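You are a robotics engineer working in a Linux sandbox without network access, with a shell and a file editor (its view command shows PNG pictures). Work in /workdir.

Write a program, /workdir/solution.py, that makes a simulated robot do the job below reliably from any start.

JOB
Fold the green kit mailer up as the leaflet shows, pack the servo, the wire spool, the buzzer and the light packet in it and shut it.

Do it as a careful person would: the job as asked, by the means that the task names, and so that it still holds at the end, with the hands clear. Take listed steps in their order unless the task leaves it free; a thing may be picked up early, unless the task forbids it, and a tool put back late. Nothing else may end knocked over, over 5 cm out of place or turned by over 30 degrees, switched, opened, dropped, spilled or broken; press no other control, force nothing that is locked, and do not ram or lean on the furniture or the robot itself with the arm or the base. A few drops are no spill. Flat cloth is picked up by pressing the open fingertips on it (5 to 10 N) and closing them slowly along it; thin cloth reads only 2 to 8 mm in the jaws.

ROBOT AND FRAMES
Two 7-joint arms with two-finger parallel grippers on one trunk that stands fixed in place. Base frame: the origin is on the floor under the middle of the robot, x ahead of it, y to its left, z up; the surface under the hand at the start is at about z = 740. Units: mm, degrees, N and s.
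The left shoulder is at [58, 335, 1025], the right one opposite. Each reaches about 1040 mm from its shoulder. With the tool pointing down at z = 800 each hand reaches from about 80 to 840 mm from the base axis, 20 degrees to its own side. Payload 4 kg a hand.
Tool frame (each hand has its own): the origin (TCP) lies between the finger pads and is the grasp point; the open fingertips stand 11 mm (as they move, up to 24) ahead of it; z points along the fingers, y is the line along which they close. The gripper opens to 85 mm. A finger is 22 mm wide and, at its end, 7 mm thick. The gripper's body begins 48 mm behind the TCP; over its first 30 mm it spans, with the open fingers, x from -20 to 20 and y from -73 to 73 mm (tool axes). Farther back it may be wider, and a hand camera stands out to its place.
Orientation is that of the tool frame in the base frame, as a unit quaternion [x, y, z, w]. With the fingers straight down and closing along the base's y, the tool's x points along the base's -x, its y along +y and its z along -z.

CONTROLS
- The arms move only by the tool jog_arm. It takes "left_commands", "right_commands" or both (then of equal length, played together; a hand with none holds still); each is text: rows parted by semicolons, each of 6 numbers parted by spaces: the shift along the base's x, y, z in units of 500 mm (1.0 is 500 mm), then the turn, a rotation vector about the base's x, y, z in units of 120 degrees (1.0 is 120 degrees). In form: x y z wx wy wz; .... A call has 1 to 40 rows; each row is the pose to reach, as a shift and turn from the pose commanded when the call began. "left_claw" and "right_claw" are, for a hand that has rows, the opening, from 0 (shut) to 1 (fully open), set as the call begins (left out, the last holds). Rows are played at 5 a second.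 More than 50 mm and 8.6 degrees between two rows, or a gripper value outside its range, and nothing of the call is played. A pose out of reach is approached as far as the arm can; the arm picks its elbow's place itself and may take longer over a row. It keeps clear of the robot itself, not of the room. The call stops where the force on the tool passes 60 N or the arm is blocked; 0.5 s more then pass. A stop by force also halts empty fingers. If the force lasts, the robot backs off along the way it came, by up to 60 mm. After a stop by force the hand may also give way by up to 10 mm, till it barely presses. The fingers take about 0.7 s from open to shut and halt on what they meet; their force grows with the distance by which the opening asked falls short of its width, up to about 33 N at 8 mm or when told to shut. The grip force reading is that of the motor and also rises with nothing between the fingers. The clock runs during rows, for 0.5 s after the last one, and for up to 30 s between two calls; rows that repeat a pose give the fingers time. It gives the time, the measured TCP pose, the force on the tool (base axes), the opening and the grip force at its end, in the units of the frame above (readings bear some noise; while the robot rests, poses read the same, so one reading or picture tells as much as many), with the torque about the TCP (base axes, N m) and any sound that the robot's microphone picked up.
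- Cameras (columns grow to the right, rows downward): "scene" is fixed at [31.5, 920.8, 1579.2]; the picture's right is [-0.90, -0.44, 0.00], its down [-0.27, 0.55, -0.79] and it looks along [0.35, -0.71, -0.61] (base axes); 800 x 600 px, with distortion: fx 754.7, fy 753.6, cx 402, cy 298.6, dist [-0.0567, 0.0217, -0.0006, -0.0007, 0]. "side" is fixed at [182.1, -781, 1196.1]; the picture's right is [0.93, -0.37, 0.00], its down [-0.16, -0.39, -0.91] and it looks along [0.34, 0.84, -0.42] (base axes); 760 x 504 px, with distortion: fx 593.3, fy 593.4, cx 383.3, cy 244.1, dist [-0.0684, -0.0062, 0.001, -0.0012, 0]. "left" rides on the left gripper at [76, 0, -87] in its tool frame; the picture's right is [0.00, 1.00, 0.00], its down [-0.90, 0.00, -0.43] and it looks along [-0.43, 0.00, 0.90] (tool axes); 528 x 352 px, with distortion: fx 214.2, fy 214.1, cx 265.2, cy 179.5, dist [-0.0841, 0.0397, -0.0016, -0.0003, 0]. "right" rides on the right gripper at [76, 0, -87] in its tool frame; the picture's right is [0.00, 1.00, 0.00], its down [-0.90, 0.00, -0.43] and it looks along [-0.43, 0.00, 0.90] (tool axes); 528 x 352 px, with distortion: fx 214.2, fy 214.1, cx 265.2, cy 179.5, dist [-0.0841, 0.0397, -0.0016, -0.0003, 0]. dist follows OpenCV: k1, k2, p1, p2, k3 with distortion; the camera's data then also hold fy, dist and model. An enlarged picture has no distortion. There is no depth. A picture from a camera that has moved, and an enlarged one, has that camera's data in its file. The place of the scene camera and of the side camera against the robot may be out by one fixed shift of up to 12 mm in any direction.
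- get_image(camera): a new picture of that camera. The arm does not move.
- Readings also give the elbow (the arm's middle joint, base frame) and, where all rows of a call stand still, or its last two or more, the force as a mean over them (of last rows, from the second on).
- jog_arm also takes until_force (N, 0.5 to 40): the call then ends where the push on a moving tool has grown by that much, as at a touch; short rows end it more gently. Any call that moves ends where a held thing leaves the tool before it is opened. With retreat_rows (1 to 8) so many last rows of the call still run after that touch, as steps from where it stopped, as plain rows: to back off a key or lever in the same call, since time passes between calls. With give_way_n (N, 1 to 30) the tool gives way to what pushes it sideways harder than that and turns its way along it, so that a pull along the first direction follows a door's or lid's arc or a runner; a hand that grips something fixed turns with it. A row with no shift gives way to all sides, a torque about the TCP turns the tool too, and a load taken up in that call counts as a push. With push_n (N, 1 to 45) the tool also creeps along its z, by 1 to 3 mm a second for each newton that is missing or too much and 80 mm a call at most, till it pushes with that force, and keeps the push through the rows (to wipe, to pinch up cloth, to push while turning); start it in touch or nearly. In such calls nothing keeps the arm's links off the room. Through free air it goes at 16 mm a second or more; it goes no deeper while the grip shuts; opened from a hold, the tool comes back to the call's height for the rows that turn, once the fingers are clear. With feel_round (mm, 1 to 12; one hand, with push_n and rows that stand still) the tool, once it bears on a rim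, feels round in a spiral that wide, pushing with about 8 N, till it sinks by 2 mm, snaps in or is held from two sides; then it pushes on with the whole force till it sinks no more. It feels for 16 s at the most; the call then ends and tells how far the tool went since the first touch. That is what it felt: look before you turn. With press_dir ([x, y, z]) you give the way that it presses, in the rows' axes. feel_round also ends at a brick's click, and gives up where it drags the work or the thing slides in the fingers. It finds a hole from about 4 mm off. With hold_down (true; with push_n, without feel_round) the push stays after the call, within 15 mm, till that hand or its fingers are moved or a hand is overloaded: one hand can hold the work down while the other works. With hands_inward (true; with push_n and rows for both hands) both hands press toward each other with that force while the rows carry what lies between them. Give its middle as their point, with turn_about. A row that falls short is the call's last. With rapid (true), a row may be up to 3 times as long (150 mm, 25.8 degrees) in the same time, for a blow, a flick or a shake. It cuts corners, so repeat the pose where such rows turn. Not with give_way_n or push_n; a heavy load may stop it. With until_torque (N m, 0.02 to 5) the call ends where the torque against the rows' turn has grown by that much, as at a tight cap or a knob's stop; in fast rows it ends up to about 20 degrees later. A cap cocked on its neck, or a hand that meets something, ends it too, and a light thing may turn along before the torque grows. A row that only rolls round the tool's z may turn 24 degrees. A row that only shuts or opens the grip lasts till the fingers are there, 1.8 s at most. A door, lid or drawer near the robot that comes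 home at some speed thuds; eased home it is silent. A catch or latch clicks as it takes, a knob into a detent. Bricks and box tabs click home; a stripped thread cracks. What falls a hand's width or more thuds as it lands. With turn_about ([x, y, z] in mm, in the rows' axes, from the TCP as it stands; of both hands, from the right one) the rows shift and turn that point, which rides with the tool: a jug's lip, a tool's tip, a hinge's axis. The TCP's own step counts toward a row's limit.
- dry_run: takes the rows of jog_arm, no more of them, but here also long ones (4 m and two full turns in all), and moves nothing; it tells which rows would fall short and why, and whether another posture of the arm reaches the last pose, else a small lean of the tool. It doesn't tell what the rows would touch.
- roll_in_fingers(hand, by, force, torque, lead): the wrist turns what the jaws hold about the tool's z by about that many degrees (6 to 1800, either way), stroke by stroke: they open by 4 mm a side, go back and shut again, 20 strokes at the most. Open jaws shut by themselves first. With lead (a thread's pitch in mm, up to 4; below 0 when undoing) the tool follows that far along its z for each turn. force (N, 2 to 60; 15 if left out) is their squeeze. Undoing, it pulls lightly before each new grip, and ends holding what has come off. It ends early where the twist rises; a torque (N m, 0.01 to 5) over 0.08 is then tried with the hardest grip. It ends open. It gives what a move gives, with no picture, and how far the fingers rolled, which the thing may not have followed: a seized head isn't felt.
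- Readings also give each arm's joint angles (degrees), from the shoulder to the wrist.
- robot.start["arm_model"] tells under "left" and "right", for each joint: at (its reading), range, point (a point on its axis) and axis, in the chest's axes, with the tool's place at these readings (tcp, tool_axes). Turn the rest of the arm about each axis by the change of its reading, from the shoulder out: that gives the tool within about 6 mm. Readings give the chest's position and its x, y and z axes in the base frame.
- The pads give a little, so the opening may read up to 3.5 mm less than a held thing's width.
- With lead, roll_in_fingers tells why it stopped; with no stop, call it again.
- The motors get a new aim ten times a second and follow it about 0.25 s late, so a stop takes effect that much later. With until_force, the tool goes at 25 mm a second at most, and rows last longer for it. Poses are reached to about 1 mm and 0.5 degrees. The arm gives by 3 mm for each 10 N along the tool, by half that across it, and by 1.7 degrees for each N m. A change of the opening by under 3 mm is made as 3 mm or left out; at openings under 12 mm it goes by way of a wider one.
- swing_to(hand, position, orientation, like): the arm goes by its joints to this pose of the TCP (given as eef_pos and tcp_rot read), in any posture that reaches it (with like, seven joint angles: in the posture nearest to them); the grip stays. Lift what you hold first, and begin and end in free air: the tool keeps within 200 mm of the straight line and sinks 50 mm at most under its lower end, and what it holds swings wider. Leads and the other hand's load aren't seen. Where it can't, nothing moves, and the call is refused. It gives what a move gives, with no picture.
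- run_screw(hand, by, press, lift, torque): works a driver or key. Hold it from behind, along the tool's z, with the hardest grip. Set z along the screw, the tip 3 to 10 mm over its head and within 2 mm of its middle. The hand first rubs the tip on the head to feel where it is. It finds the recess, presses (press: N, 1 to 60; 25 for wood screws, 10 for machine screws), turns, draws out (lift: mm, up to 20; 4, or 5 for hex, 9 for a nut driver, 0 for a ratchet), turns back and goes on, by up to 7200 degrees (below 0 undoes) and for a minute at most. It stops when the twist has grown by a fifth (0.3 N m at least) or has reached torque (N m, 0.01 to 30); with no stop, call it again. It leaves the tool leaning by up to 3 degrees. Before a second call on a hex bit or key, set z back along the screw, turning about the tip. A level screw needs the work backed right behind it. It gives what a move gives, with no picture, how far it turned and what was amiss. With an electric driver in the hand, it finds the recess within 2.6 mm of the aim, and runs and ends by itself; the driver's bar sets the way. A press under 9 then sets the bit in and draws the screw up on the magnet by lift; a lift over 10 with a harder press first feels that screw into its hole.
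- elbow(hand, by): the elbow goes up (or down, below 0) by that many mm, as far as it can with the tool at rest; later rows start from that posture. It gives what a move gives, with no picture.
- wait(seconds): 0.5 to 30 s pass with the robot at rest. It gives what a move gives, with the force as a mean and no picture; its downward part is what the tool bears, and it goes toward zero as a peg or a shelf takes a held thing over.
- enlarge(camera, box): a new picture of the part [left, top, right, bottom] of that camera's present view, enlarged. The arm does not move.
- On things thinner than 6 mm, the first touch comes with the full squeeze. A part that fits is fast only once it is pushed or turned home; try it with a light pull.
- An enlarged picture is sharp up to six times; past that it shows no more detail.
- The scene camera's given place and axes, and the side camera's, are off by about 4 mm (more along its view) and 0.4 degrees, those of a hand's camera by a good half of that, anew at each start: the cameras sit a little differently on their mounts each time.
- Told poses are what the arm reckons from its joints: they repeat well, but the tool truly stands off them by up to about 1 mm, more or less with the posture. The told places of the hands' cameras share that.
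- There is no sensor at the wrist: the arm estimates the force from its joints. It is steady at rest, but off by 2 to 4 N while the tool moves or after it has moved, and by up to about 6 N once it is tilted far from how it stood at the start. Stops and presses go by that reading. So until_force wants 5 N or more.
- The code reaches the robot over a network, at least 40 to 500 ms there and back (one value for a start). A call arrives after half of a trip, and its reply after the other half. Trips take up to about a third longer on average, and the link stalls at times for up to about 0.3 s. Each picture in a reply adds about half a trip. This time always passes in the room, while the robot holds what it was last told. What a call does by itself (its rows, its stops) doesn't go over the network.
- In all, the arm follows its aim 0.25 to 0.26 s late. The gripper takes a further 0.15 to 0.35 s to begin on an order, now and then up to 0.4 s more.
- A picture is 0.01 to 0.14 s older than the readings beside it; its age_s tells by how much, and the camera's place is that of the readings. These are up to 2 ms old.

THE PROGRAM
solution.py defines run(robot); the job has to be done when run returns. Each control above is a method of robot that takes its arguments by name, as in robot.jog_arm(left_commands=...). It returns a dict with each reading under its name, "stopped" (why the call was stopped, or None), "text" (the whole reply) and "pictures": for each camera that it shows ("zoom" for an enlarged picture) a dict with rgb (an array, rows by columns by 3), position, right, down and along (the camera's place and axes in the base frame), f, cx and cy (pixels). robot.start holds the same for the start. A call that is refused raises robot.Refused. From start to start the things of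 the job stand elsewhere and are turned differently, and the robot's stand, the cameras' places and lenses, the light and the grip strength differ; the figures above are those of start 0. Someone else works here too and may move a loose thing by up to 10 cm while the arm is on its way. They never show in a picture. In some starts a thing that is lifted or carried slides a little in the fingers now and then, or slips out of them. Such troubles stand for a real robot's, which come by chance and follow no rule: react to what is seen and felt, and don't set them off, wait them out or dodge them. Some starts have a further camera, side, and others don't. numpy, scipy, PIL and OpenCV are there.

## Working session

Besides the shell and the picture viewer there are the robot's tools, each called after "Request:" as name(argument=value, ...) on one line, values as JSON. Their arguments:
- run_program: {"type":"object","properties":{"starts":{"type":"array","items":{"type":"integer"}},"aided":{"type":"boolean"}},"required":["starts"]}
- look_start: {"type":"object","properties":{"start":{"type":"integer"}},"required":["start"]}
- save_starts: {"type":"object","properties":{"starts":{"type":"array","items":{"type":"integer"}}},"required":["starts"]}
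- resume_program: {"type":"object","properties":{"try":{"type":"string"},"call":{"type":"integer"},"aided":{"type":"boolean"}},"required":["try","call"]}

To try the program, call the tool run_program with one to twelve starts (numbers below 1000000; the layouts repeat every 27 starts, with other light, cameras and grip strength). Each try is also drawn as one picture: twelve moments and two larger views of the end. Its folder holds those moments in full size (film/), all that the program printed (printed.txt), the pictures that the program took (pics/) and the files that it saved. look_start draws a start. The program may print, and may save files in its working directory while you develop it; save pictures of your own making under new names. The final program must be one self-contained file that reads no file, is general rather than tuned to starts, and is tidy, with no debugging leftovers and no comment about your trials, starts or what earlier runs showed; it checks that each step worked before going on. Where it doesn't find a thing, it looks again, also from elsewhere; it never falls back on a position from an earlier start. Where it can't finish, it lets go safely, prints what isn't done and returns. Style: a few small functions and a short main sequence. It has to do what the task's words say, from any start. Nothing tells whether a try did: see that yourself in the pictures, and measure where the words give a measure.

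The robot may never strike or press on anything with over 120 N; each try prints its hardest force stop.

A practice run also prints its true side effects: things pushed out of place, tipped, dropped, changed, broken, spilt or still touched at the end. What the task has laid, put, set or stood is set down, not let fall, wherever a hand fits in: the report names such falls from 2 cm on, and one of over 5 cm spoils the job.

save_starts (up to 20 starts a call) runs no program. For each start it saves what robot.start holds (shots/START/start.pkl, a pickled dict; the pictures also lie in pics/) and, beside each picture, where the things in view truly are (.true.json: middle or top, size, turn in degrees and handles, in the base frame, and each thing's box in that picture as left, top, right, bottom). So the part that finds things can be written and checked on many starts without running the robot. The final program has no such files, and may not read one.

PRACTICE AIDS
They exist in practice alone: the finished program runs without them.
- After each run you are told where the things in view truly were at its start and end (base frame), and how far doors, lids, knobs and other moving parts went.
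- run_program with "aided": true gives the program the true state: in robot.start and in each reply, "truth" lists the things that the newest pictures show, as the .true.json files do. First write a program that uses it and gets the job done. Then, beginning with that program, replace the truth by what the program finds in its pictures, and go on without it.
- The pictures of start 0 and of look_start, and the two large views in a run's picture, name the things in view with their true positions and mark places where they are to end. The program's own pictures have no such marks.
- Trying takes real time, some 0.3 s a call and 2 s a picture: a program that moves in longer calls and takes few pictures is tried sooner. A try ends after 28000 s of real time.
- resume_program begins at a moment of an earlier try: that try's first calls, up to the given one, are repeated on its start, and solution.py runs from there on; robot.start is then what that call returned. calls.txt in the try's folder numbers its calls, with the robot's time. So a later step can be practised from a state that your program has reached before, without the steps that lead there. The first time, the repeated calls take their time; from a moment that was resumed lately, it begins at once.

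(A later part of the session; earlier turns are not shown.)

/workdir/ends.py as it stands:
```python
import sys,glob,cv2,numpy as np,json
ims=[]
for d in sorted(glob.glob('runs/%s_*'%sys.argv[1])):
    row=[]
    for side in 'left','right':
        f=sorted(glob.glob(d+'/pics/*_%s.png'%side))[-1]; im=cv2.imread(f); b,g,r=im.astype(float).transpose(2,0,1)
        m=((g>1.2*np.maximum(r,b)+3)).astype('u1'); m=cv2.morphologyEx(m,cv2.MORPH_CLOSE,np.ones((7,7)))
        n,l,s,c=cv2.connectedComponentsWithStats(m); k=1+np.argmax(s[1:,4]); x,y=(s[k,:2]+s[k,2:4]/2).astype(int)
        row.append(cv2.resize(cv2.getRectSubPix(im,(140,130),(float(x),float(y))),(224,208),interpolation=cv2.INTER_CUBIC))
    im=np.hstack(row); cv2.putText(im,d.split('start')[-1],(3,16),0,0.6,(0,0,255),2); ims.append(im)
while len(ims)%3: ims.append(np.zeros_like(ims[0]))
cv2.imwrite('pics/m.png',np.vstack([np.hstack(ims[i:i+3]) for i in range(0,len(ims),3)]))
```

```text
truly, at the end (base frame, mm): green kit mailer middle [446.0, -8.0, 741.0], turned -92.0 degrees; servo middle [473.0, -42.0, 752.0], turned -93.0 degrees; green kit mailer inside top [450.0, -8.0, 743.0], turned -92.0 degrees; wire spool middle [474.0, 21.0, 753.0], turned -123.0 degrees; buzzer middle [422.0, 39.0, 751.0], turned 166.0 degrees; light packet middle [421.0, -29.0, 752.0], turned -92.0 degrees; green kit mailer left wall top middle [449.0, 87.0, 804.0], turned to 94.1 degrees (shut 90.0, open 0.0); green kit mailer right wall top middle [444.0, -103.0, 805.0], turned to 89.3 degrees (shut 90.0, open 0.0); green kit mailer left outer wall middle [449.0, 91.0, 773.0], turned to 89.6 degrees (shut 90.0, open 0.0); green kit mailer right outer wall middle [444.0, -106.0, 773.0], turned to 89.6 degrees (shut 90.0, open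 0.0); green kit mailer left front ear middle [417.0, 88.0, 772.0], turned to 89.5 degrees (shut 90.0, open 0.0); green kit mailer right back ear middle [475.0, -104.0, 771.0], turned to 89.5 degrees (shut 90.0, open 0.0); green kit mailer left inner wall middle [449.0, 83.0, 773.0], turned to 85.2 degrees (shut 90.0, open 0.0); green kit mailer right inner wall middle [444.0, -99.0, 774.0], turned to 90.0 degrees (shut 90.0, open 0.0); green kit mailer left lid wing middle [449.0, 78.0, 779.0], turned to 92.2 degrees (shut 90.0, open 0.0); green kit mailer right lid wing middle [445.0, -94.0, 779.0], turned to 91.8 degrees (shut 90.0, open 0.0)
truly, parts that move: green kit mailer right lid wing turns from 90 (shut) to 0 (open) degrees: 0 at the start, 0 to 158.7 on the way, 91.8 at the end; green kit mailer left back ear turns from 90 (shut) to 0 (open) degrees: 0 at the start, -72.1 to 145.2 on the way, 89.5 at the end; green kit mailer left lid wing turns from 90 (shut) to 0 (open) degrees: 0 at the start, 0 to 158.1 on the way, 92.2 at the end; green kit mailer left inner wall turns from 90 (shut) to 0 (open) degrees: 0 at the start, 0 to 104.9 on the way, 85.2 at the end; green kit mailer left wall top turns from 90 (shut) to 0 (open) degrees: 0 at the start, -0.5 to 99.3 on the way, 94.1 at the end; green kit mailer left outer wall turns from 90 (shut) to 0 (open) degrees: -0 at the start, -0.1 to 90.4 on the way, 89.6 at the end; green kit mailer right back ear turns from 90 (shut) to 0 (open) degrees: 0 at the start, -72.1 to 144.1 on the way, 89.5 at the end; green kit mailer tuck flap turns from 90 (shut) to 0 (open) degrees: -0 at the start, -0.1 to 113.2 on the way, 88.3 at the end
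Trouble: the buzzer has moved
The mailer is folded, packed and shut.

start 20031: the program ran to its end; ended at 866 s after 399 calls; force stops 0; side effects: none; picture: runs/071_start20031/film.png
truly, at the start (base frame, mm): green kit mailer middle [317.0, 11.0, 741.0], turned -89.0 degrees; servo middle [415.0, 286.0, 749.0], turned 97.0 degrees; green kit mailer inside top [321.0, 11.0, 743.0], turned -89.0 degrees; wire spool middle [531.0, 265.0, 750.0], turned -140.0 degrees; buzzer middle [607.0, -196.0, 748.0], turned 93.0 degrees; light packet middle [487.0, -267.0, 749.0], turned 116.0 degrees; green kit mailer right back ear middle [405.0, -108.0, 741.0], turned to 0.0 degrees (shut 90.0, open 0.0); green kit mailer right lid wing middle [493.0, -97.0, 741.0], turned to 0.0 degrees (shut 90.0, open 0.0); green kit mailer right outer wall middle [318.0, -119.0, 741.0], turned to -0.0 degrees (shut 90.0, open 0.0); green kit mailer right wall top middle [319.0, -154.0, 741.0], turned to 0.0 degrees (shut 90.0, open 0.0); green kit mailer left lid wing middle [490.0, 123.0, 741.0], turned to 0.0 degrees (shut 90.0, open 0.0); green kit mailer back wall middle [405.0, 12.0, 741.0], turned to -0.0 degrees (shut 90.0, open 0.0); green kit mailer lid middle [491.0, 13.0, 741.0], turned to -0.0 degrees (shut 90.0, open 0.0); green kit mailer right inner wall middle [319.0, -189.0, 741.0], turned to 0.0 degrees (shut 90.0, open 0.0); green kit mailer left back ear middle [402.0, 132.0, 741.0], turned to 0.0 degrees (shut 90.0, open 0.0); green kit mailer left inner wall middle [314.0, 210.0, 741.0], turned to 0.0 degrees (shut 90.0, open 0.0)
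truly, at the end (base frame, mm): green kit mailer middle [449.0, -9.0, 741.0], turned -91.0 degrees; servo middle [479.0, -44.0, 752.0], turned 91.0 degrees; green kit mailer inside top [453.0, -9.0, 743.0], turned -91.0 degrees; wire spool middle [478.0, 20.0, 753.0], turned -139.0 degrees; buzzer middle [427.0, 38.0, 751.0], turned 93.0 degrees; light packet middle [425.0, -31.0, 752.0], turned 88.0 degrees; green kit mailer right wall top middle [447.0, -104.0, 805.0], turned to 84.5 degrees (shut 90.0, open 0.0); green kit mailer left wall top middle [451.0, 86.0, 804.0], turned to 94.1 degrees (shut 90.0, open 0.0); green kit mailer left outer wall middle [451.0, 89.0, 773.0], turned to 89.6 degrees (shut 90.0, open 0.0); green kit mailer right outer wall middle [447.0, -108.0, 773.0], turned to 89.6 degrees (shut 90.0, open 0.0); green kit mailer left front ear middle [419.0, 87.0, 772.0], turned to 89.5 degrees (shut 90.0, open 0.0); green kit mailer right inner wall middle [448.0, -100.0, 774.0], turned to 94.8 degrees (shut 90.0, open 0.0); green kit mailer left inner wall middle [451.0, 82.0, 773.0], turned to 85.2 degrees (shut 90.0, open 0.0); green kit mailer right back ear middle [478.0, -105.0, 771.0], turned to 89.5 degrees (shut 90.0, open 0.0); green kit mailer right lid wing middle [449.0, -96.0, 779.0], turned to 91.3 degrees (shut 90.0, open 0.0); green kit mailer right front ear middle [416.0, -104.0, 772.0], turned to 89.5 degrees (shut 90.0, open 0.0)
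truly, parts that move: green kit mailer right back ear turns from 90 (shut) to 0 (open) degrees: 0 at the start, -69.5 to 143.2 on the way, 89.5 at the end; green kit mailer right lid wing turns from 90 (shut) to 0 (open) degrees: 0 at the start, 0 to 158.6 on the way, 91.3 at the end; green kit mailer right outer wall turns from 90 (shut) to 0 (open) degrees: -0 at the start, -0.1 to 90.4 on the way, 89.6 at the end; green kit mailer right wall top turns from 90 (shut) to 0 (open) degrees: 0 at the start, -0.4 to 89.5 on the way, 84.5 at the end; green kit mailer left lid wing turns from 90 (shut) to 0 (open) degrees: 0 at the start, 0 to 159.4 on the way, 91.9 at the end; green kit mailer back wall turns from 90 (shut) to 0 (open) degrees: -0 at the start, -0 to 159.7 on the way, 91.2 at the end; green kit mailer lid turns from 90 (shut) to 0 (open) degrees: -0 at the start, -12.3 to 91.2 on the way, 91.2 at the end; green kit mailer right inner wall turns from 90 (shut) to 0 (open) degrees: 0 at the start, 0 to 110.6 on the way, 94.8 at the end
The mailer is folded, packed and shut.

start 20032: the program ran to its end; ended at 923 s after 396 calls; force stops 0; side effects: none; picture: runs/071_start20032/film.png
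truly, at the start (base frame, mm): green kit mailer middle [422.0, -55.0, 741.0], turned -124.0 degrees; servo middle [569.0, 264.0, 749.0], turned 14.0 degrees; green kit mailer inside top [425.0, -57.0, 743.0], turned -124.0 degrees; wire spool middle [592.0, 187.0, 750.0], turned 178.0 degrees; buzzer middle [451.0, -317.0, 748.0], turned -102.0 degrees; light packet middle [406.0, -520.0, 749.0], turned 150.0 degrees; green kit mailer right lid wing middle [505.0, -244.0, 741.0], turned to 0.0 degrees (shut 90.0, open 0.0); green kit mailer tuck flap middle [635.0, -199.0, 741.0], turned to -0.0 degrees (shut 90.0, open 0.0); green kit mailer lid middle [566.0, -152.0, 741.0], turned to -0.0 degrees (shut 90.0, open 0.0); green kit mailer left wall top middle [514.0, 82.0, 741.0], turned to 0.0 degrees (shut 90.0, open 0.0); green kit mailer left inner wall middle [533.0, 110.0, 741.0], turned to 0.0 degrees (shut 90.0, open 0.0); green kit mailer left outer wall middle [495.0, 53.0, 741.0], turned to -0.0 degrees (shut 90.0, open 0.0); green kit mailer right back ear middle [426.0, -202.0, 741.0], turned to 0.0 degrees (shut 90.0, open 0.0); green kit mailer left back ear middle [561.0, -4.0, 741.0], turned to 0.0 degrees (shut 90.0, open 0.0); green kit mailer left front ear middle [417.0, 93.0, 741.0], turned to -0.0 degrees (shut 90.0, open 0.0); green kit mailer back wall middle [495.0, -104.0, 741.0], turned to -0.0 degrees (shut 90.0, open 0.0)
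truly, at the end (base frame, mm): green kit mailer middle [451.0, -8.0, 741.0], turned -90.0 degrees; servo middle [476.0, -42.0, 752.0], turned -92.0 degrees; green kit mailer inside top [455.0, -8.0, 743.0], turned -90.0 degrees; wire spool middle [479.0, 20.0, 753.0], turned 173.0 degrees; buzzer middle [427.0, 38.0, 751.0], turned -100.0 degrees; light packet middle [428.0, -30.0, 752.0], turned -91.0 degrees; green kit mailer right wall top middle [450.0, -103.0, 804.0], turned to 90.5 degrees (shut 90.0, open 0.0); green kit mailer left wall top middle [451.0, 87.0, 804.0], turned to 94.0 degrees (shut 90.0, open 0.0); green kit mailer right outer wall middle [450.0, -106.0, 773.0], turned to 89.6 degrees (shut 90.0, open 0.0); green kit mailer left outer wall middle [451.0, 91.0, 773.0], turned to 89.6 degrees (shut 90.0, open 0.0); green kit mailer left front ear middle [419.0, 88.0, 772.0], turned to 89.5 degrees (shut 90.0, open 0.0); green kit mailer right front ear middle [419.0, -103.0, 772.0], turned to 89.5 degrees (shut 90.0, open 0.0); green kit mailer right inner wall middle [450.0, -99.0, 773.0], turned to 88.9 degrees (shut 90.0, open 0.0); green kit mailer left inner wall middle [451.0, 84.0, 773.0], turned to 85.4 degrees (shut 90.0, open 0.0); green kit mailer left lid wing middle [452.0, 79.0, 779.0], turned to 91.4 degrees (shut 90.0, open 0.0); green kit mailer right lid wing middle [451.0, -94.0, 779.0], turned to 92.8 degrees (shut 90.0, open 0.0)
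truly, parts that move: green kit mailer right lid wing turns from 90 (shut) to 0 (open) degrees: 0 at the start, 0 to 160.2 on the way, 92.8 at the end; green kit mailer tuck flap turns from 90 (shut) to 0 (open) degrees: -0 at the start, -0 to 115.9 on the way, 88.4 at the end; green kit mailer lid turns from 90 (shut) to 0 (open) degrees: -0 at the start, -12.2 to 91.2 on the way, 91.2 at the end; green kit mailer left wall top turns from 90 (shut) to 0 (open) degrees: 0 at the start, -0.6 to 99.5 on the way, 94 at the end; green kit mailer left inner wall turns from 90 (shut) to 0 (open) degrees: 0 at the start, 0 to 110.7 on the way, 85.4 at the end; green kit mailer left outer wall turns from 90 (shut) to 0 (open) degrees: -0 at the start, -0.1 to 90.4 on the way, 89.6 at the end; green kit mailer right back ear turns from 90 (shut) to 0 (open) degrees: 0 at the start, -66.6 to 144.2 on the way, 89.5 at the end; green kit mailer left back ear turns from 90 (shut) to 0 (open) degrees: 0 at the start, -66.6 to 145.4 on the way, 89.6 at the end
Trouble: the buzzer slipped
The mailer is folded, packed and shut.

start 20033: the program ran to its end; ended at 932 s after 411 calls; force stops 0; side effects: none; picture: runs/071_start20033/film.png
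truly, at the start (base frame, mm): green kit mailer middle [404.0, 3.0, 741.0], turned -61.0 degrees; servo middle [472.0, 264.0, 749.0], turned -29.0 degrees; green kit mailer inside top [408.0, 5.0, 743.0], turned -61.0 degrees; wire spool middle [606.0, 259.0, 750.0], turned -7.0 degrees; buzzer middle [425.0, -317.0, 748.0], turned 151.0 degrees; light packet middle [667.0, -195.0, 749.0], turned -107.0 degrees; green kit mailer left back ear middle [423.0, 150.0, 741.0], turned to 0.0 degrees (shut 90.0, open 0.0); green kit mailer left lid wing middle [505.0, 184.0, 741.0], turned to 0.0 degrees (shut 90.0, open 0.0); green kit mailer left outer wall middle [342.0, 117.0, 741.0], turned to -0.0 degrees (shut 90.0, open 0.0); green kit mailer right inner wall middle [500.0, -172.0, 741.0], turned to 0.0 degrees (shut 90.0, open 0.0); green kit mailer left wall top middle [325.0, 148.0, 741.0], turned to 0.0 degrees (shut 90.0, open 0.0); green kit mailer back wall middle [482.0, 45.0, 741.0], turned to -0.0 degrees (shut 90.0, open 0.0); green kit mailer right wall top middle [483.0, -142.0, 741.0], turned to 0.0 degrees (shut 90.0, open 0.0); green kit mailer left inner wall middle [309.0, 178.0, 741.0], turned to 0.0 degrees (shut 90.0, open 0.0); green kit mailer lid middle [557.0, 87.0, 741.0], turned to -0.0 degrees (shut 90.0, open 0.0); green kit mailer right outer wall middle [467.0, -111.0, 741.0], turned to -0.0 degrees (shut 90.0, open 0.0)
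truly, at the end (base frame, mm): green kit mailer middle [448.0, -14.0, 741.0], turned -88.0 degrees; servo middle [477.0, -45.0, 752.0], turned -88.0 degrees; green kit mailer inside top [452.0, -14.0, 743.0], turned -88.0 degrees; wire spool middle [476.0, 17.0, 753.0], turned -7.0 degrees; buzzer middle [424.0, 31.0, 751.0], turned 152.0 degrees; light packet middle [424.0, -37.0, 752.0], turned -90.0 degrees; green kit mailer left wall top middle [446.0, 81.0, 804.0], turned to 93.7 degrees (shut 90.0, open 0.0); green kit mailer right wall top middle [451.0, -109.0, 805.0], turned to 86.5 degrees (shut 90.0, open 0.0); green kit mailer left outer wall middle [446.0, 85.0, 773.0], turned to 89.6 degrees (shut 90.0, open 0.0); green kit mailer right outer wall middle [451.0, -112.0, 773.0], turned to 89.6 degrees (shut 90.0, open 0.0); green kit mailer left front ear middle [414.0, 80.0, 772.0], turned to 89.5 degrees (shut 90.0, open 0.0); green kit mailer left inner wall middle [446.0, 77.0, 773.0], turned to 85.6 degrees (shut 90.0, open 0.0); green kit mailer left lid wing middle [447.0, 73.0, 779.0], turned to 91.4 degrees (shut 90.0, open 0.0); green kit mailer right inner wall middle [451.0, -105.0, 774.0], turned to 92.9 degrees (shut 90.0, open 0.0); green kit mailer right front ear middle [419.0, -110.0, 772.0], turned to 89.5 degrees (shut 90.0, open 0.0); green kit mailer right lid wing middle [452.0, -100.0, 779.0], turned to 91.4 degrees (shut 90.0, open 0.0)
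truly, parts that move: green kit mailer left back ear turns from 90 (shut) to 0 (open) degrees: 0 at the start, -72.9 to 144.9 on the way, 89.6 at the end; green kit mailer left lid wing turns from 90 (shut) to 0 (open) degrees: 0 at the start, 0 to 158.5 on the way, 91.4 at the end; green kit mailer left outer wall turns from 90 (shut) to 0 (open) degrees: -0 at the start, -0.1 to 90.4 on the way, 89.6 at the end; green kit mailer right inner wall turns from 90 (shut) to 0 (open) degrees: 0 at the start, 0 to 109.9 on the way, 92.9 at the end; green kit mailer left wall top turns from 90 (shut) to 0 (open) degrees: 0 at the start, -0.6 to 99.2 on the way, 93.7 at the end; green kit mailer back wall turns from 90 (shut) to 0 (open) degrees: -0 at the start, -0 to 160.8 on the way, 91.2 at the end; green kit mailer right wall top turns from 90 (shut) to 0 (open) degrees: 0 at the start, -0.3 to 86.8 on the way, 86.5 at the end; green kit mailer left inner wall turns from 90 (shut) to 0 (open) degrees: 0 at the start, 0 to 106 on the way, 85.6 at the end
Trouble: the fingers missed the buzzer
The mailer is folded, packed and shut.

start 20034: the program ran to its end; ended at 899 s after 365 calls; force stops 0; side effects: none; picture: runs/071_start20034/film.png
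truly, at the start (base frame, mm): green kit mailer middle [407.0, 42.0, 741.0], turned -91.0 degrees; servo middle [498.0, 348.0, 749.0], turned 148.0 degrees; green kit mailer inside top [411.0, 42.0, 743.0], turned -91.0 degrees; wire spool middle [597.0, 232.0, 750.0], turned 51.0 degrees; buzzer middle [467.0, -369.0, 748.0], turned 72.0 degrees; light packet middle [706.0, -250.0, 749.0], turned -162.0 degrees; green kit mailer left back ear middle [496.0, 161.0, 741.0], turned to 0.0 degrees (shut 90.0, open 0.0); green kit mailer left inner wall middle [411.0, 242.0, 741.0], turned to 0.0 degrees (shut 90.0, open 0.0); green kit mailer left wall top middle [410.0, 207.0, 741.0], turned to 0.0 degrees (shut 90.0, open 0.0); green kit mailer left outer wall middle [410.0, 172.0, 741.0], turned to -0.0 degrees (shut 90.0, open 0.0); green kit mailer left lid wing middle [584.0, 150.0, 741.0], turned to 0.0 degrees (shut 90.0, open 0.0); green kit mailer left front ear middle [323.0, 164.0, 741.0], turned to -0.0 degrees (shut 90.0, open 0.0); green kit mailer back wall middle [495.0, 41.0, 741.0], turned to -0.0 degrees (shut 90.0, open 0.0); green kit mailer lid middle [582.0, 39.0, 741.0], turned to -0.0 degrees (shut 90.0, open 0.0); green kit mailer right inner wall middle [404.0, -157.0, 741.0], turned to 0.0 degrees (shut 90.0, open 0.0); green kit mailer right wall top middle [404.0, -122.0, 741.0], turned to 0.0 degrees (shut 90.0, open 0.0)
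truly, at the end (base frame, mm): green kit mailer middle [452.0, -7.0, 741.0], turned -89.0 degrees; servo middle [482.0, -41.0, 752.0], turned 93.0 degrees; green kit mailer inside top [456.0, -7.0, 743.0], turned -89.0 degrees; wire spool middle [479.0, 23.0, 753.0], turned 48.0 degrees; buzzer middle [429.0, 39.0, 751.0], turned 74.0 degrees; light packet middle [429.0, -29.0, 752.0], turned -90.0 degrees; green kit mailer right wall top middle [454.0, -102.0, 805.0], turned to 87.4 degrees (shut 90.0, open 0.0); green kit mailer left wall top middle [451.0, 88.0, 804.0], turned to 94.4 degrees (shut 90.0, open 0.0); green kit mailer right outer wall middle [454.0, -105.0, 773.0], turned to 89.6 degrees (shut 90.0, open 0.0); green kit mailer left outer wall middle [451.0, 92.0, 773.0], turned to 89.6 degrees (shut 90.0, open 0.0); green kit mailer right front ear middle [422.0, -102.0, 772.0], turned to 89.5 degrees (shut 90.0, open 0.0); green kit mailer right inner wall middle [453.0, -98.0, 774.0], turned to 92.0 degrees (shut 90.0, open 0.0); green kit mailer left front ear middle [419.0, 88.0, 772.0], turned to 89.5 degrees (shut 90.0, open 0.0); green kit mailer right lid wing middle [454.0, -93.0, 779.0], turned to 92.8 degrees (shut 90.0, open 0.0); green kit mailer right back ear middle [484.0, -101.0, 771.0], turned to 89.5 degrees (shut 90.0, open 0.0); green kit mailer left inner wall middle [451.0, 85.0, 773.0], turned to 84.9 degrees (shut 90.0, open 0.0)
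truly, parts that move: green kit mailer left back ear turns from 90 (shut) to 0 (open) degrees: 0 at the start, -68.6 to 145.5 on the way, 89.6 at the end; green kit mailer left inner wall turns from 90 (shut) to 0 (open) degrees: 0 at the start, 0 to 99.6 on the way, 84.9 at the end; green kit mailer left wall top turns from 90 (shut) to 0 (open) degrees: 0 at the start, -0.5 to 99.1 on the way, 94.4 at the end; green kit mailer left outer wall turns from 90 (shut) to 0 (open) degrees: -0 at the start, -0.1 to 90.4 on the way, 89.6 at the end; green kit mailer left lid wing turns from 90 (shut) to 0 (open) degrees: 0 at the start, 0 to 156.4 on the way, 90.7 at the end; green kit mailer left front ear turns from 90 (shut) to 0 (open) degrees: -0 at the start, -51.3 to 143.9 on the way, 89.5 at the end; green kit mailer back wall turns from 90 (shut) to 0 (open) degrees: -0 at the start, -0 to 159.5 on the way, 91.2 at the end; green kit mailer lid turns from 90 (shut) to 0 (open) degrees: -0 at the start, -12.3 to 91.3 on the way, 91.2 at the end
The mailer is folded, packed and shut.

start 20035: the program ran to its end; ended at 964 s after 392 calls; force stops 0; side effects: none; picture: runs/071_start20035/film.png
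truly, at the start (base frame, mm): green kit mailer middle [321.0, -24.0, 741.0], turned -64.0 degrees; servo middle [312.0, 317.0, 749.0], turned 172.0 degrees; green kit mailer inside top [325.0, -22.0, 743.0], turned -64.0 degrees; wire spool middle [492.0, 276.0, 750.0], turned -35.0 degrees; buzzer middle [459.0, -379.0, 748.0], turned -138.0 degrees; light packet middle [334.0, -411.0, 749.0], turned 178.0 degrees; green kit mailer left lid wing middle [431.0, 151.0, 741.0], turned to 0.0 degrees (shut 90.0, open 0.0); green kit mailer tuck flap middle [553.0, 87.0, 741.0], turned to -0.0 degrees (shut 90.0, open 0.0); green kit mailer right inner wall middle [407.0, -204.0, 741.0], turned to 0.0 degrees (shut 90.0, open 0.0); green kit mailer lid middle [479.0, 51.0, 741.0], turned to -0.0 degrees (shut 90.0, open 0.0); green kit mailer right wall top middle [393.0, -173.0, 741.0], turned to 0.0 degrees (shut 90.0, open 0.0); green kit mailer left back ear middle [348.0, 121.0, 741.0], turned to 0.0 degrees (shut 90.0, open 0.0); green kit mailer back wall middle [401.0, 14.0, 741.0], turned to -0.0 degrees (shut 90.0, open 0.0); green kit mailer right outer wall middle [377.0, -141.0, 741.0], turned to -0.0 degrees (shut 90.0, open 0.0); green kit mailer right back ear middle [451.0, -95.0, 741.0], turned to 0.0 degrees (shut 90.0, open 0.0); green kit mailer right lid wing middle [527.0, -48.0, 741.0], turned to 0.0 degrees (shut 90.0, open 0.0)
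truly, at the end (base frame, mm): green kit mailer middle [449.0, -15.0, 741.0], turned -91.0 degrees; servo middle [478.0, -51.0, 752.0], turned 91.0 degrees; green kit mailer inside top [453.0, -15.0, 743.0], turned -91.0 degrees; wire spool middle [476.0, 12.0, 753.0], turned -35.0 degrees; buzzer middle [427.0, 33.0, 751.0], turned -136.0 degrees; light packet middle [425.0, -36.0, 752.0], turned -92.0 degrees; green kit mailer left wall top middle [450.0, 81.0, 804.0], turned to 94.5 degrees (shut 90.0, open 0.0); green kit mailer right wall top middle [448.0, -110.0, 805.0], turned to 82.5 degrees (shut 90.0, open 0.0); green kit mailer left outer wall middle [450.0, 84.0, 773.0], turned to 89.6 degrees (shut 90.0, open 0.0); green kit mailer right outer wall middle [448.0, -113.0, 773.0], turned to 89.6 degrees (shut 90.0, open 0.0); green kit mailer left front ear middle [418.0, 81.0, 772.0], turned to 89.5 degrees (shut 90.0, open 0.0); green kit mailer right inner wall middle [448.0, -106.0, 774.0], turned to 96.8 degrees (shut 90.0, open 0.0); green kit mailer left inner wall middle [450.0, 77.0, 773.0], turned to 84.8 degrees (shut 90.0, open 0.0); green kit mailer left lid wing middle [451.0, 71.0, 779.0], turned to 92.1 degrees (shut 90.0, open 0.0); green kit mailer right front ear middle [417.0, -109.0, 772.0], turned to 89.5 degrees (shut 90.0, open 0.0); green kit mailer right lid wing middle [449.0, -101.0, 779.0], turned to 91.5 degrees (shut 90.0, open 0.0)
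truly, parts that move: green kit mailer left lid wing turns from 90 (shut) to 0 (open) degrees: 0 at the start, 0 to 158.3 on the way, 92.1 at the end; green kit mailer tuck flap turns from 90 (shut) to 0 (open) degrees: -0 at the start, -0.6 to 113.4 on the way, 88.3 at the end; green kit mailer right inner wall turns from 90 (shut) to 0 (open) degrees: 0 at the start, 0 to 110.2 on the way, 96.8 at the end; green kit mailer lid turns from 90 (shut) to 0 (open) degrees: -0 at the start, -12 to 91.3 on the way, 91.2 at the end; green kit mailer right wall top turns from 90 (shut) to 0 (open) degrees: 0 at the start, -0.4 to 84.7 on the way, 82.5 at the end; green kit mailer left back ear turns from 90 (shut) to 0 (open) degrees: 0 at the start, -63.3 to 145.9 on the way, 89.6 at the end; green kit mailer back wall turns from 90 (shut) to 0 (open) degrees: -0 at the start, -0 to 158 on the way, 91.2 at the end; green kit mailer right outer wall turns from 90 (shut) to 0 (open) degrees: -0 at the start, -0.1 to 90.5 on the way, 89.6 at the end
The mailer is folded, packed and shut.

start 20036: the program ran to its end; ended at 925 s after 397 calls; force stops 0; side effects: none; picture: runs/071_start20036/film.png
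truly, at the start (base frame, mm): green kit mailer middle [413.0, 53.0, 741.0], turned -94.0 degrees; servo middle [568.0, 396.0, 749.0], turned -136.0 degrees; green kit mailer inside top [417.0, 53.0, 743.0], turned -94.0 degrees; wire spool middle [555.0, 276.0, 750.0], turned 125.0 degrees; buzzer middle [602.0, -167.0, 748.0], turned 133.0 degrees; light packet middle [415.0, -247.0, 749.0], turned -45.0 degrees; green kit mailer right wall top middle [403.0, -112.0, 741.0], turned to 0.0 degrees (shut 90.0, open 0.0); green kit mailer right inner wall middle [401.0, -146.0, 741.0], turned to 0.0 degrees (shut 90.0, open 0.0); green kit mailer right outer wall middle [405.0, -77.0, 741.0], turned to -0.0 degrees (shut 90.0, open 0.0); green kit mailer right back ear middle [492.0, -72.0, 741.0], turned to 0.0 degrees (shut 90.0, open 0.0); green kit mailer left inner wall middle [426.0, 252.0, 741.0], turned to 0.0 degrees (shut 90.0, open 0.0); green kit mailer right front ear middle [320.0, -62.0, 741.0], turned to -0.0 degrees (shut 90.0, open 0.0); green kit mailer left wall top middle [423.0, 217.0, 741.0], turned to 0.0 degrees (shut 90.0, open 0.0); green kit mailer right lid wing middle [581.0, -68.0, 741.0], turned to 0.0 degrees (shut 90.0, open 0.0); green kit mailer left back ear middle [507.0, 167.0, 741.0], turned to 0.0 degrees (shut 90.0, open 0.0); green kit mailer left outer wall middle [421.0, 183.0, 741.0], turned to -0.0 degrees (shut 90.0, open 0.0)
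truly, at the end (base frame, mm): green kit mailer middle [453.0, -8.0, 741.0], turned -90.0 degrees; servo middle [481.0, -42.0, 752.0], turned 91.0 degrees; green kit mailer inside top [457.0, -8.0, 743.0], turned -90.0 degrees; wire spool middle [480.0, 22.0, 753.0], turned 125.0 degrees; buzzer middle [431.0, 37.0, 751.0], turned 135.0 degrees; light packet middle [430.0, -32.0, 752.0], turned 90.0 degrees; green kit mailer right wall top middle [454.0, -104.0, 805.0], turned to 87.5 degrees (shut 90.0, open 0.0); green kit mailer left wall top middle [453.0, 87.0, 804.0], turned to 92.4 degrees (shut 90.0, open 0.0); green kit mailer right outer wall middle [454.0, -107.0, 773.0], turned to 89.6 degrees (shut 90.0, open 0.0); green kit mailer left outer wall middle [453.0, 90.0, 773.0], turned to 89.6 degrees (shut 90.0, open 0.0); green kit mailer right front ear middle [422.0, -104.0, 772.0], turned to 89.5 degrees (shut 90.0, open 0.0); green kit mailer right inner wall middle [454.0, -100.0, 774.0], turned to 91.9 degrees (shut 90.0, open 0.0); green kit mailer left front ear middle [421.0, 87.0, 772.0], turned to 89.5 degrees (shut 90.0, open 0.0); green kit mailer right lid wing middle [455.0, -95.0, 779.0], turned to 91.9 degrees (shut 90.0, open 0.0); green kit mailer left lid wing middle [454.0, 79.0, 779.0], turned to 89.5 degrees (shut 90.0, open 0.0); green kit mailer left inner wall middle [453.0, 83.0, 773.0], turned to 86.9 degrees (shut 90.0, open 0.0)
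truly, parts that move: green kit mailer right wall top turns from 90 (shut) to 0 (open) degrees: 0 at the start, -0.2 to 91.3 on the way, 87.5 at the end; green kit mailer right inner wall turns from 90 (shut) to 0 (open) degrees: 0 at the start, 0 to 111 on the way, 91.9 at the end; green kit mailer right outer wall turns from 90 (shut) to 0 (open) degrees: -0 at the start, -0.1 to 90.4 on the way, 89.6 at the end; green kit mailer right back ear turns from 90 (shut) to 0 (open) degrees: 0 at the start, -70.1 to 144.1 on the way, 89.5 at the end; green kit mailer left inner wall turns from 90 (shut) to 0 (open) degrees: 0 at the start, 0 to 107.6 on the way, 86.9 at the end; green kit mailer right front ear turns from 90 (shut) to 0 (open) degrees: -0 at the start, -52.2 to 143.7 on the way, 89.5 at the end; green kit mailer left wall top turns from 90 (shut) to 0 (open) degrees: 0 at the start, -0.6 to 98.2 on the way, 92.4 at the end; green kit mailer right lid wing turns from 90 (shut) to 0 (open) degrees: 0 at the start, -0.7 to 160.1 on the way, 91.9 at the end
Trouble: the buzzer has moved
The mailer is folded, packed and shut.
```

```bash
cd /workdir && python3 ends.py 071; cmp solution.py old/final_v4.py && echo same
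```

```text
same
```

View /workdir/pics/m.png

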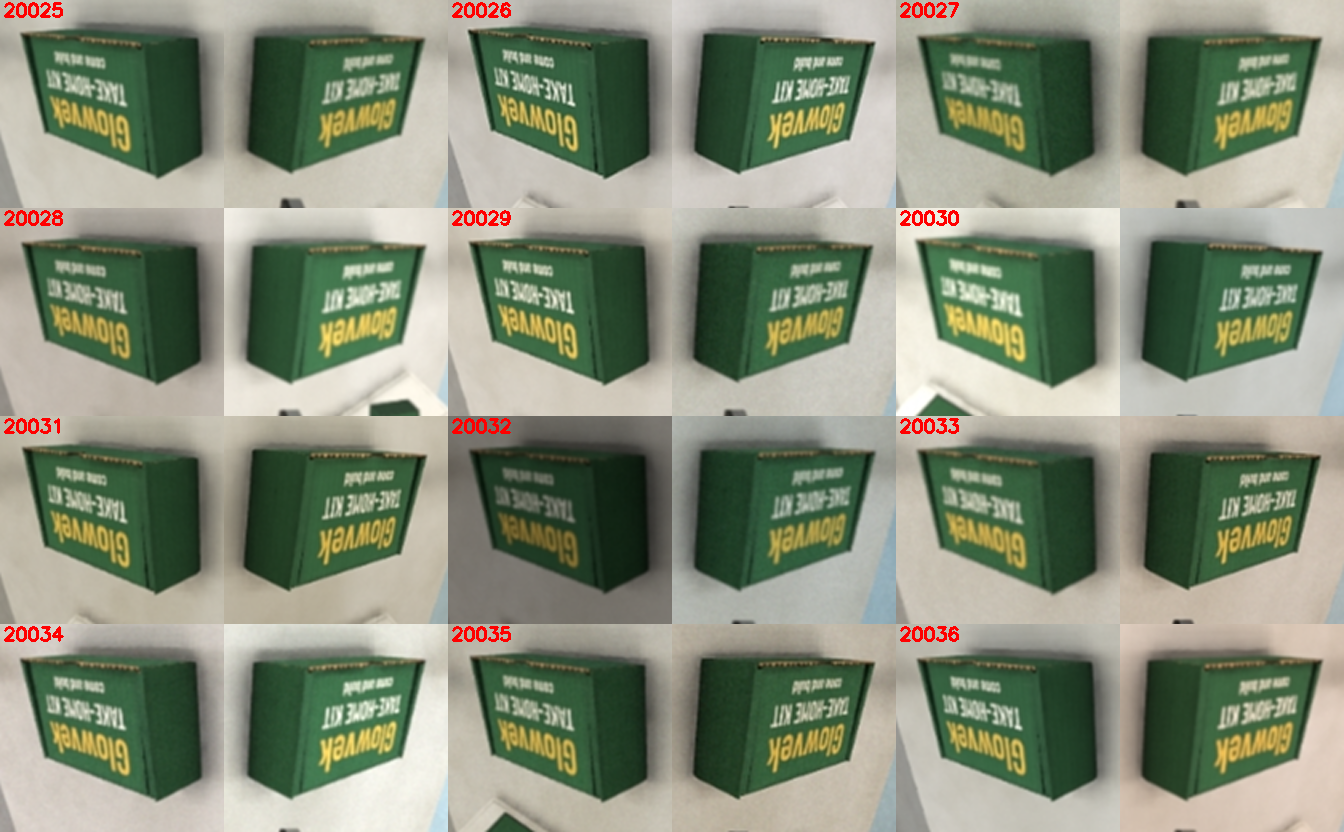

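Request:
run_program(starts=[20037,20038,20039,20040,20041,20042,20043,20044,20045,20046,20047,20048])

```text
start 20037: the program ran to its end; ended at 905 s after 411 calls; force stops 0; side effects: none; picture: runs/072_start20037/film.png
truly, at the start (base frame, mm): green kit mailer middle [353.0, -68.0, 741.0], turned -78.0 degrees; servo middle [443.0, 199.0, 749.0], turned 46.0 degrees; green kit mailer inside top [357.0, -68.0, 743.0], turned -78.0 degrees; wire spool middle [572.0, 168.0, 750.0], turned -162.0 degrees; buzzer middle [468.0, -345.0, 748.0], turned -88.0 degrees; light packet middle [287.0, -415.0, 749.0], turned 111.0 degrees; green kit mailer right inner wall middle [395.0, -263.0, 741.0], turned to 0.0 degrees (shut 90.0, open 0.0); green kit mailer left back ear middle [412.0, 67.0, 741.0], turned to 0.0 degrees (shut 90.0, open 0.0); green kit mailer left lid wing middle [500.0, 76.0, 741.0], turned to 0.0 degrees (shut 90.0, open 0.0); green kit mailer right wall top middle [388.0, -230.0, 741.0], turned to 0.0 degrees (shut 90.0, open 0.0); green kit mailer right back ear middle [463.0, -167.0, 741.0], turned to 0.0 degrees (shut 90.0, open 0.0); green kit mailer right outer wall middle [381.0, -195.0, 741.0], turned to -0.0 degrees (shut 90.0, open 0.0); green kit mailer left outer wall middle [325.0, 59.0, 741.0], turned to -0.0 degrees (shut 90.0, open 0.0); green kit mailer left wall top middle [318.0, 93.0, 741.0], turned to 0.0 degrees (shut 90.0, open 0.0); green kit mailer back wall middle [439.0, -50.0, 741.0], turned to -0.0 degrees (shut 90.0, open 0.0); green kit mailer lid middle [523.0, -31.0, 741.0], turned to -0.0 degrees (shut 90.0, open 0.0)
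truly, at the end (base frame, mm): green kit mailer middle [450.0, -10.0, 741.0], turned -90.0 degrees; servo middle [476.0, -45.0, 752.0], turned -92.0 degrees; green kit mailer inside top [454.0, -10.0, 743.0], turned -90.0 degrees; wire spool middle [476.0, 18.0, 753.0], turned -166.0 degrees; buzzer middle [429.0, 37.0, 751.0], turned -84.0 degrees; light packet middle [427.0, -32.0, 752.0], turned 89.0 degrees; green kit mailer right wall top middle [450.0, -105.0, 805.0], turned to 86.4 degrees (shut 90.0, open 0.0); green kit mailer left wall top middle [450.0, 85.0, 804.0], turned to 94.7 degrees (shut 90.0, open 0.0); green kit mailer right outer wall middle [450.0, -108.0, 773.0], turned to 89.6 degrees (shut 90.0, open 0.0); green kit mailer left outer wall middle [450.0, 89.0, 773.0], turned to 89.6 degrees (shut 90.0, open 0.0); green kit mailer left front ear middle [418.0, 85.0, 772.0], turned to 89.5 degrees (shut 90.0, open 0.0); green kit mailer right inner wall middle [450.0, -101.0, 774.0], turned to 92.9 degrees (shut 90.0, open 0.0); green kit mailer right front ear middle [418.0, -105.0, 772.0], turned to 89.5 degrees (shut 90.0, open 0.0); green kit mailer right lid wing middle [451.0, -96.0, 779.0], turned to 91.2 degrees (shut 90.0, open 0.0); green kit mailer left inner wall middle [450.0, 82.0, 773.0], turned to 84.6 degrees (shut 90.0, open 0.0); green kit mailer right back ear middle [481.0, -105.0, 771.0], turned to 89.5 degrees (shut 90.0, open 0.0)
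truly, parts that move: green kit mailer right inner wall turns from 90 (shut) to 0 (open) degrees: 0 at the start, 0 to 110.5 on the way, 92.9 at the end; green kit mailer left back ear turns from 90 (shut) to 0 (open) degrees: 0 at the start, -69 to 142.2 on the way, 89.5 at the end; green kit mailer left lid wing turns from 90 (shut) to 0 (open) degrees: 0 at the start, 0 to 158.5 on the way, 91.7 at the end; green kit mailer right wall top turns from 90 (shut) to 0 (open) degrees: 0 at the start, -0.4 to 90.3 on the way, 86.4 at the end; green kit mailer right back ear turns from 90 (shut) to 0 (open) degrees: 0 at the start, -69 to 143.6 on the way, 89.5 at the end; green kit mailer right outer wall turns from 90 (shut) to 0 (open) degrees: -0 at the start, -0.1 to 90.4 on the way, 89.6 at the end; green kit mailer left outer wall turns from 90 (shut) to 0 (open) degrees: -0 at the start, -0.1 to 90.4 on the way, 89.6 at the end; green kit mailer left wall top turns from 90 (shut) to 0 (open) degrees: 0 at the start, -0.5 to 99 on the way, 94.7 at the end
Trouble: the fingers missed the wire spool
The mailer is folded, packed and shut.

start 20038: the program ran to its end; ended at 864 s after 388 calls; force stops 0; side effects: none; picture: runs/072_start20038/film.png
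truly, at the start (base frame, mm): green kit mailer middle [327.0, 8.0, 741.0], turned -84.0 degrees; servo middle [617.0, 330.0, 749.0], turned -37.0 degrees; green kit mailer inside top [331.0, 9.0, 743.0], turned -84.0 degrees; wire spool middle [484.0, 237.0, 750.0], turned -162.0 degrees; buzzer middle [581.0, -190.0, 748.0], turned -55.0 degrees; light packet middle [456.0, -225.0, 749.0], turned 168.0 degrees; green kit mailer right back ear middle [426.0, -102.0, 741.0], turned to 0.0 degrees (shut 90.0, open 0.0); green kit mailer right lid wing middle [513.0, -82.0, 741.0], turned to 0.0 degrees (shut 90.0, open 0.0); green kit mailer right wall top middle [345.0, -156.0, 741.0], turned to 0.0 degrees (shut 90.0, open 0.0); green kit mailer right outer wall middle [341.0, -121.0, 741.0], turned to -0.0 degrees (shut 90.0, open 0.0); green kit mailer right inner wall middle [349.0, -190.0, 741.0], turned to 0.0 degrees (shut 90.0, open 0.0); green kit mailer left lid wing middle [488.0, 137.0, 741.0], turned to 0.0 degrees (shut 90.0, open 0.0); green kit mailer left back ear middle [400.0, 137.0, 741.0], turned to 0.0 degrees (shut 90.0, open 0.0); green kit mailer back wall middle [414.0, 18.0, 741.0], turned to -0.0 degrees (shut 90.0, open 0.0); green kit mailer lid middle [500.0, 27.0, 741.0], turned to -0.0 degrees (shut 90.0, open 0.0); green kit mailer left inner wall middle [305.0, 206.0, 741.0], turned to 0.0 degrees (shut 90.0, open 0.0)
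truly, at the end (base frame, mm): green kit mailer middle [453.0, -9.0, 741.0], turned -89.0 degrees; servo middle [481.0, -43.0, 752.0], turned -91.0 degrees; green kit mailer inside top [457.0, -9.0, 743.0], turned -89.0 degrees; wire spool middle [481.0, 20.0, 753.0], turned -163.0 degrees; buzzer middle [431.0, 37.0, 751.0], turned -55.0 degrees; light packet middle [431.0, -31.0, 752.0], turned -90.0 degrees; green kit mailer left wall top middle [452.0, 86.0, 804.0], turned to 94.0 degrees (shut 90.0, open 0.0); green kit mailer right wall top middle [455.0, -104.0, 805.0], turned to 88.7 degrees (shut 90.0, open 0.0); green kit mailer left outer wall middle [452.0, 89.0, 773.0], turned to 89.6 degrees (shut 90.0, open 0.0); green kit mailer right outer wall middle [455.0, -108.0, 773.0], turned to 89.6 degrees (shut 90.0, open 0.0); green kit mailer left front ear middle [421.0, 86.0, 772.0], turned to 89.5 degrees (shut 90.0, open 0.0); green kit mailer right front ear middle [423.0, -105.0, 772.0], turned to 89.5 degrees (shut 90.0, open 0.0); green kit mailer left inner wall middle [452.0, 82.0, 773.0], turned to 85.4 degrees (shut 90.0, open 0.0); green kit mailer right inner wall middle [455.0, -101.0, 774.0], turned to 90.6 degrees (shut 90.0, open 0.0); green kit mailer right lid wing middle [456.0, -96.0, 779.0], turned to 90.5 degrees (shut 90.0, open 0.0); green kit mailer left lid wing middle [453.0, 77.0, 779.0], turned to 92.0 degrees (shut 90.0, open 0.0)
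truly, parts that move: green kit mailer right back ear turns from 90 (shut) to 0 (open) degrees: 0 at the start, -70.4 to 142.9 on the way, 89.5 at the end; green kit mailer right lid wing turns from 90 (shut) to 0 (open) degrees: 0 at the start, -0.6 to 157.8 on the way, 90.5 at the end; green kit mailer right wall top turns from 90 (shut) to 0 (open) degrees: 0 at the start, -0.3 to 90.5 on the way, 88.7 at the end; green kit mailer right outer wall turns from 90 (shut) to 0 (open) degrees: -0 at the start, -0.1 to 90.4 on the way, 89.6 at the end; green kit mailer right inner wall turns from 90 (shut) to 0 (open) degrees: 0 at the start, 0 to 110.1 on the way, 90.6 at the end; green kit mailer left lid wing turns from 90 (shut) to 0 (open) degrees: 0 at the start, 0 to 160.3 on the way, 92 at the end; green kit mailer left back ear turns from 90 (shut) to 0 (open) degrees: 0 at the start, -70.4 to 144.5 on the way, 89.5 at the end; green kit mailer back wall turns from 90 (shut) to 0 (open) degrees: -0 at the start, -0 to 160 on the way, 91.1 at the end
The mailer is folded, packed and shut.

start 20039: the program ran to its end; ended at 861 s after 373 calls; force stops 0; side effects: none; picture: runs/072_start20039/film.png
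truly, at the start (base frame, mm): green kit mailer middle [406.0, 92.0, 741.0], turned -73.0 degrees; servo middle [579.0, 380.0, 749.0], turned -178.0 degrees; green kit mailer inside top [409.0, 93.0, 743.0], turned -73.0 degrees; wire spool middle [644.0, 305.0, 750.0], turned 148.0 degrees; buzzer middle [618.0, -76.0, 748.0], turned 148.0 degrees; light packet middle [495.0, -228.0, 749.0], turned -58.0 degrees; green kit mailer right inner wall middle [463.0, -98.0, 741.0], turned to 0.0 degrees (shut 90.0, open 0.0); green kit mailer right wall top middle [454.0, -66.0, 741.0], turned to 0.0 degrees (shut 90.0, open 0.0); green kit mailer right back ear middle [523.0, 2.0, 741.0], turned to 0.0 degrees (shut 90.0, open 0.0); green kit mailer right outer wall middle [443.0, -32.0, 741.0], turned to -0.0 degrees (shut 90.0, open 0.0); green kit mailer left back ear middle [454.0, 232.0, 741.0], turned to 0.0 degrees (shut 90.0, open 0.0); green kit mailer left lid wing middle [541.0, 248.0, 741.0], turned to 0.0 degrees (shut 90.0, open 0.0); green kit mailer left inner wall middle [348.0, 283.0, 741.0], turned to 0.0 degrees (shut 90.0, open 0.0); green kit mailer left wall top middle [358.0, 250.0, 741.0], turned to 0.0 degrees (shut 90.0, open 0.0); green kit mailer right lid wing middle [605.0, 37.0, 741.0], turned to 0.0 degrees (shut 90.0, open 0.0); green kit mailer left outer wall middle [368.0, 216.0, 741.0], turned to -0.0 degrees (shut 90.0, open 0.0)
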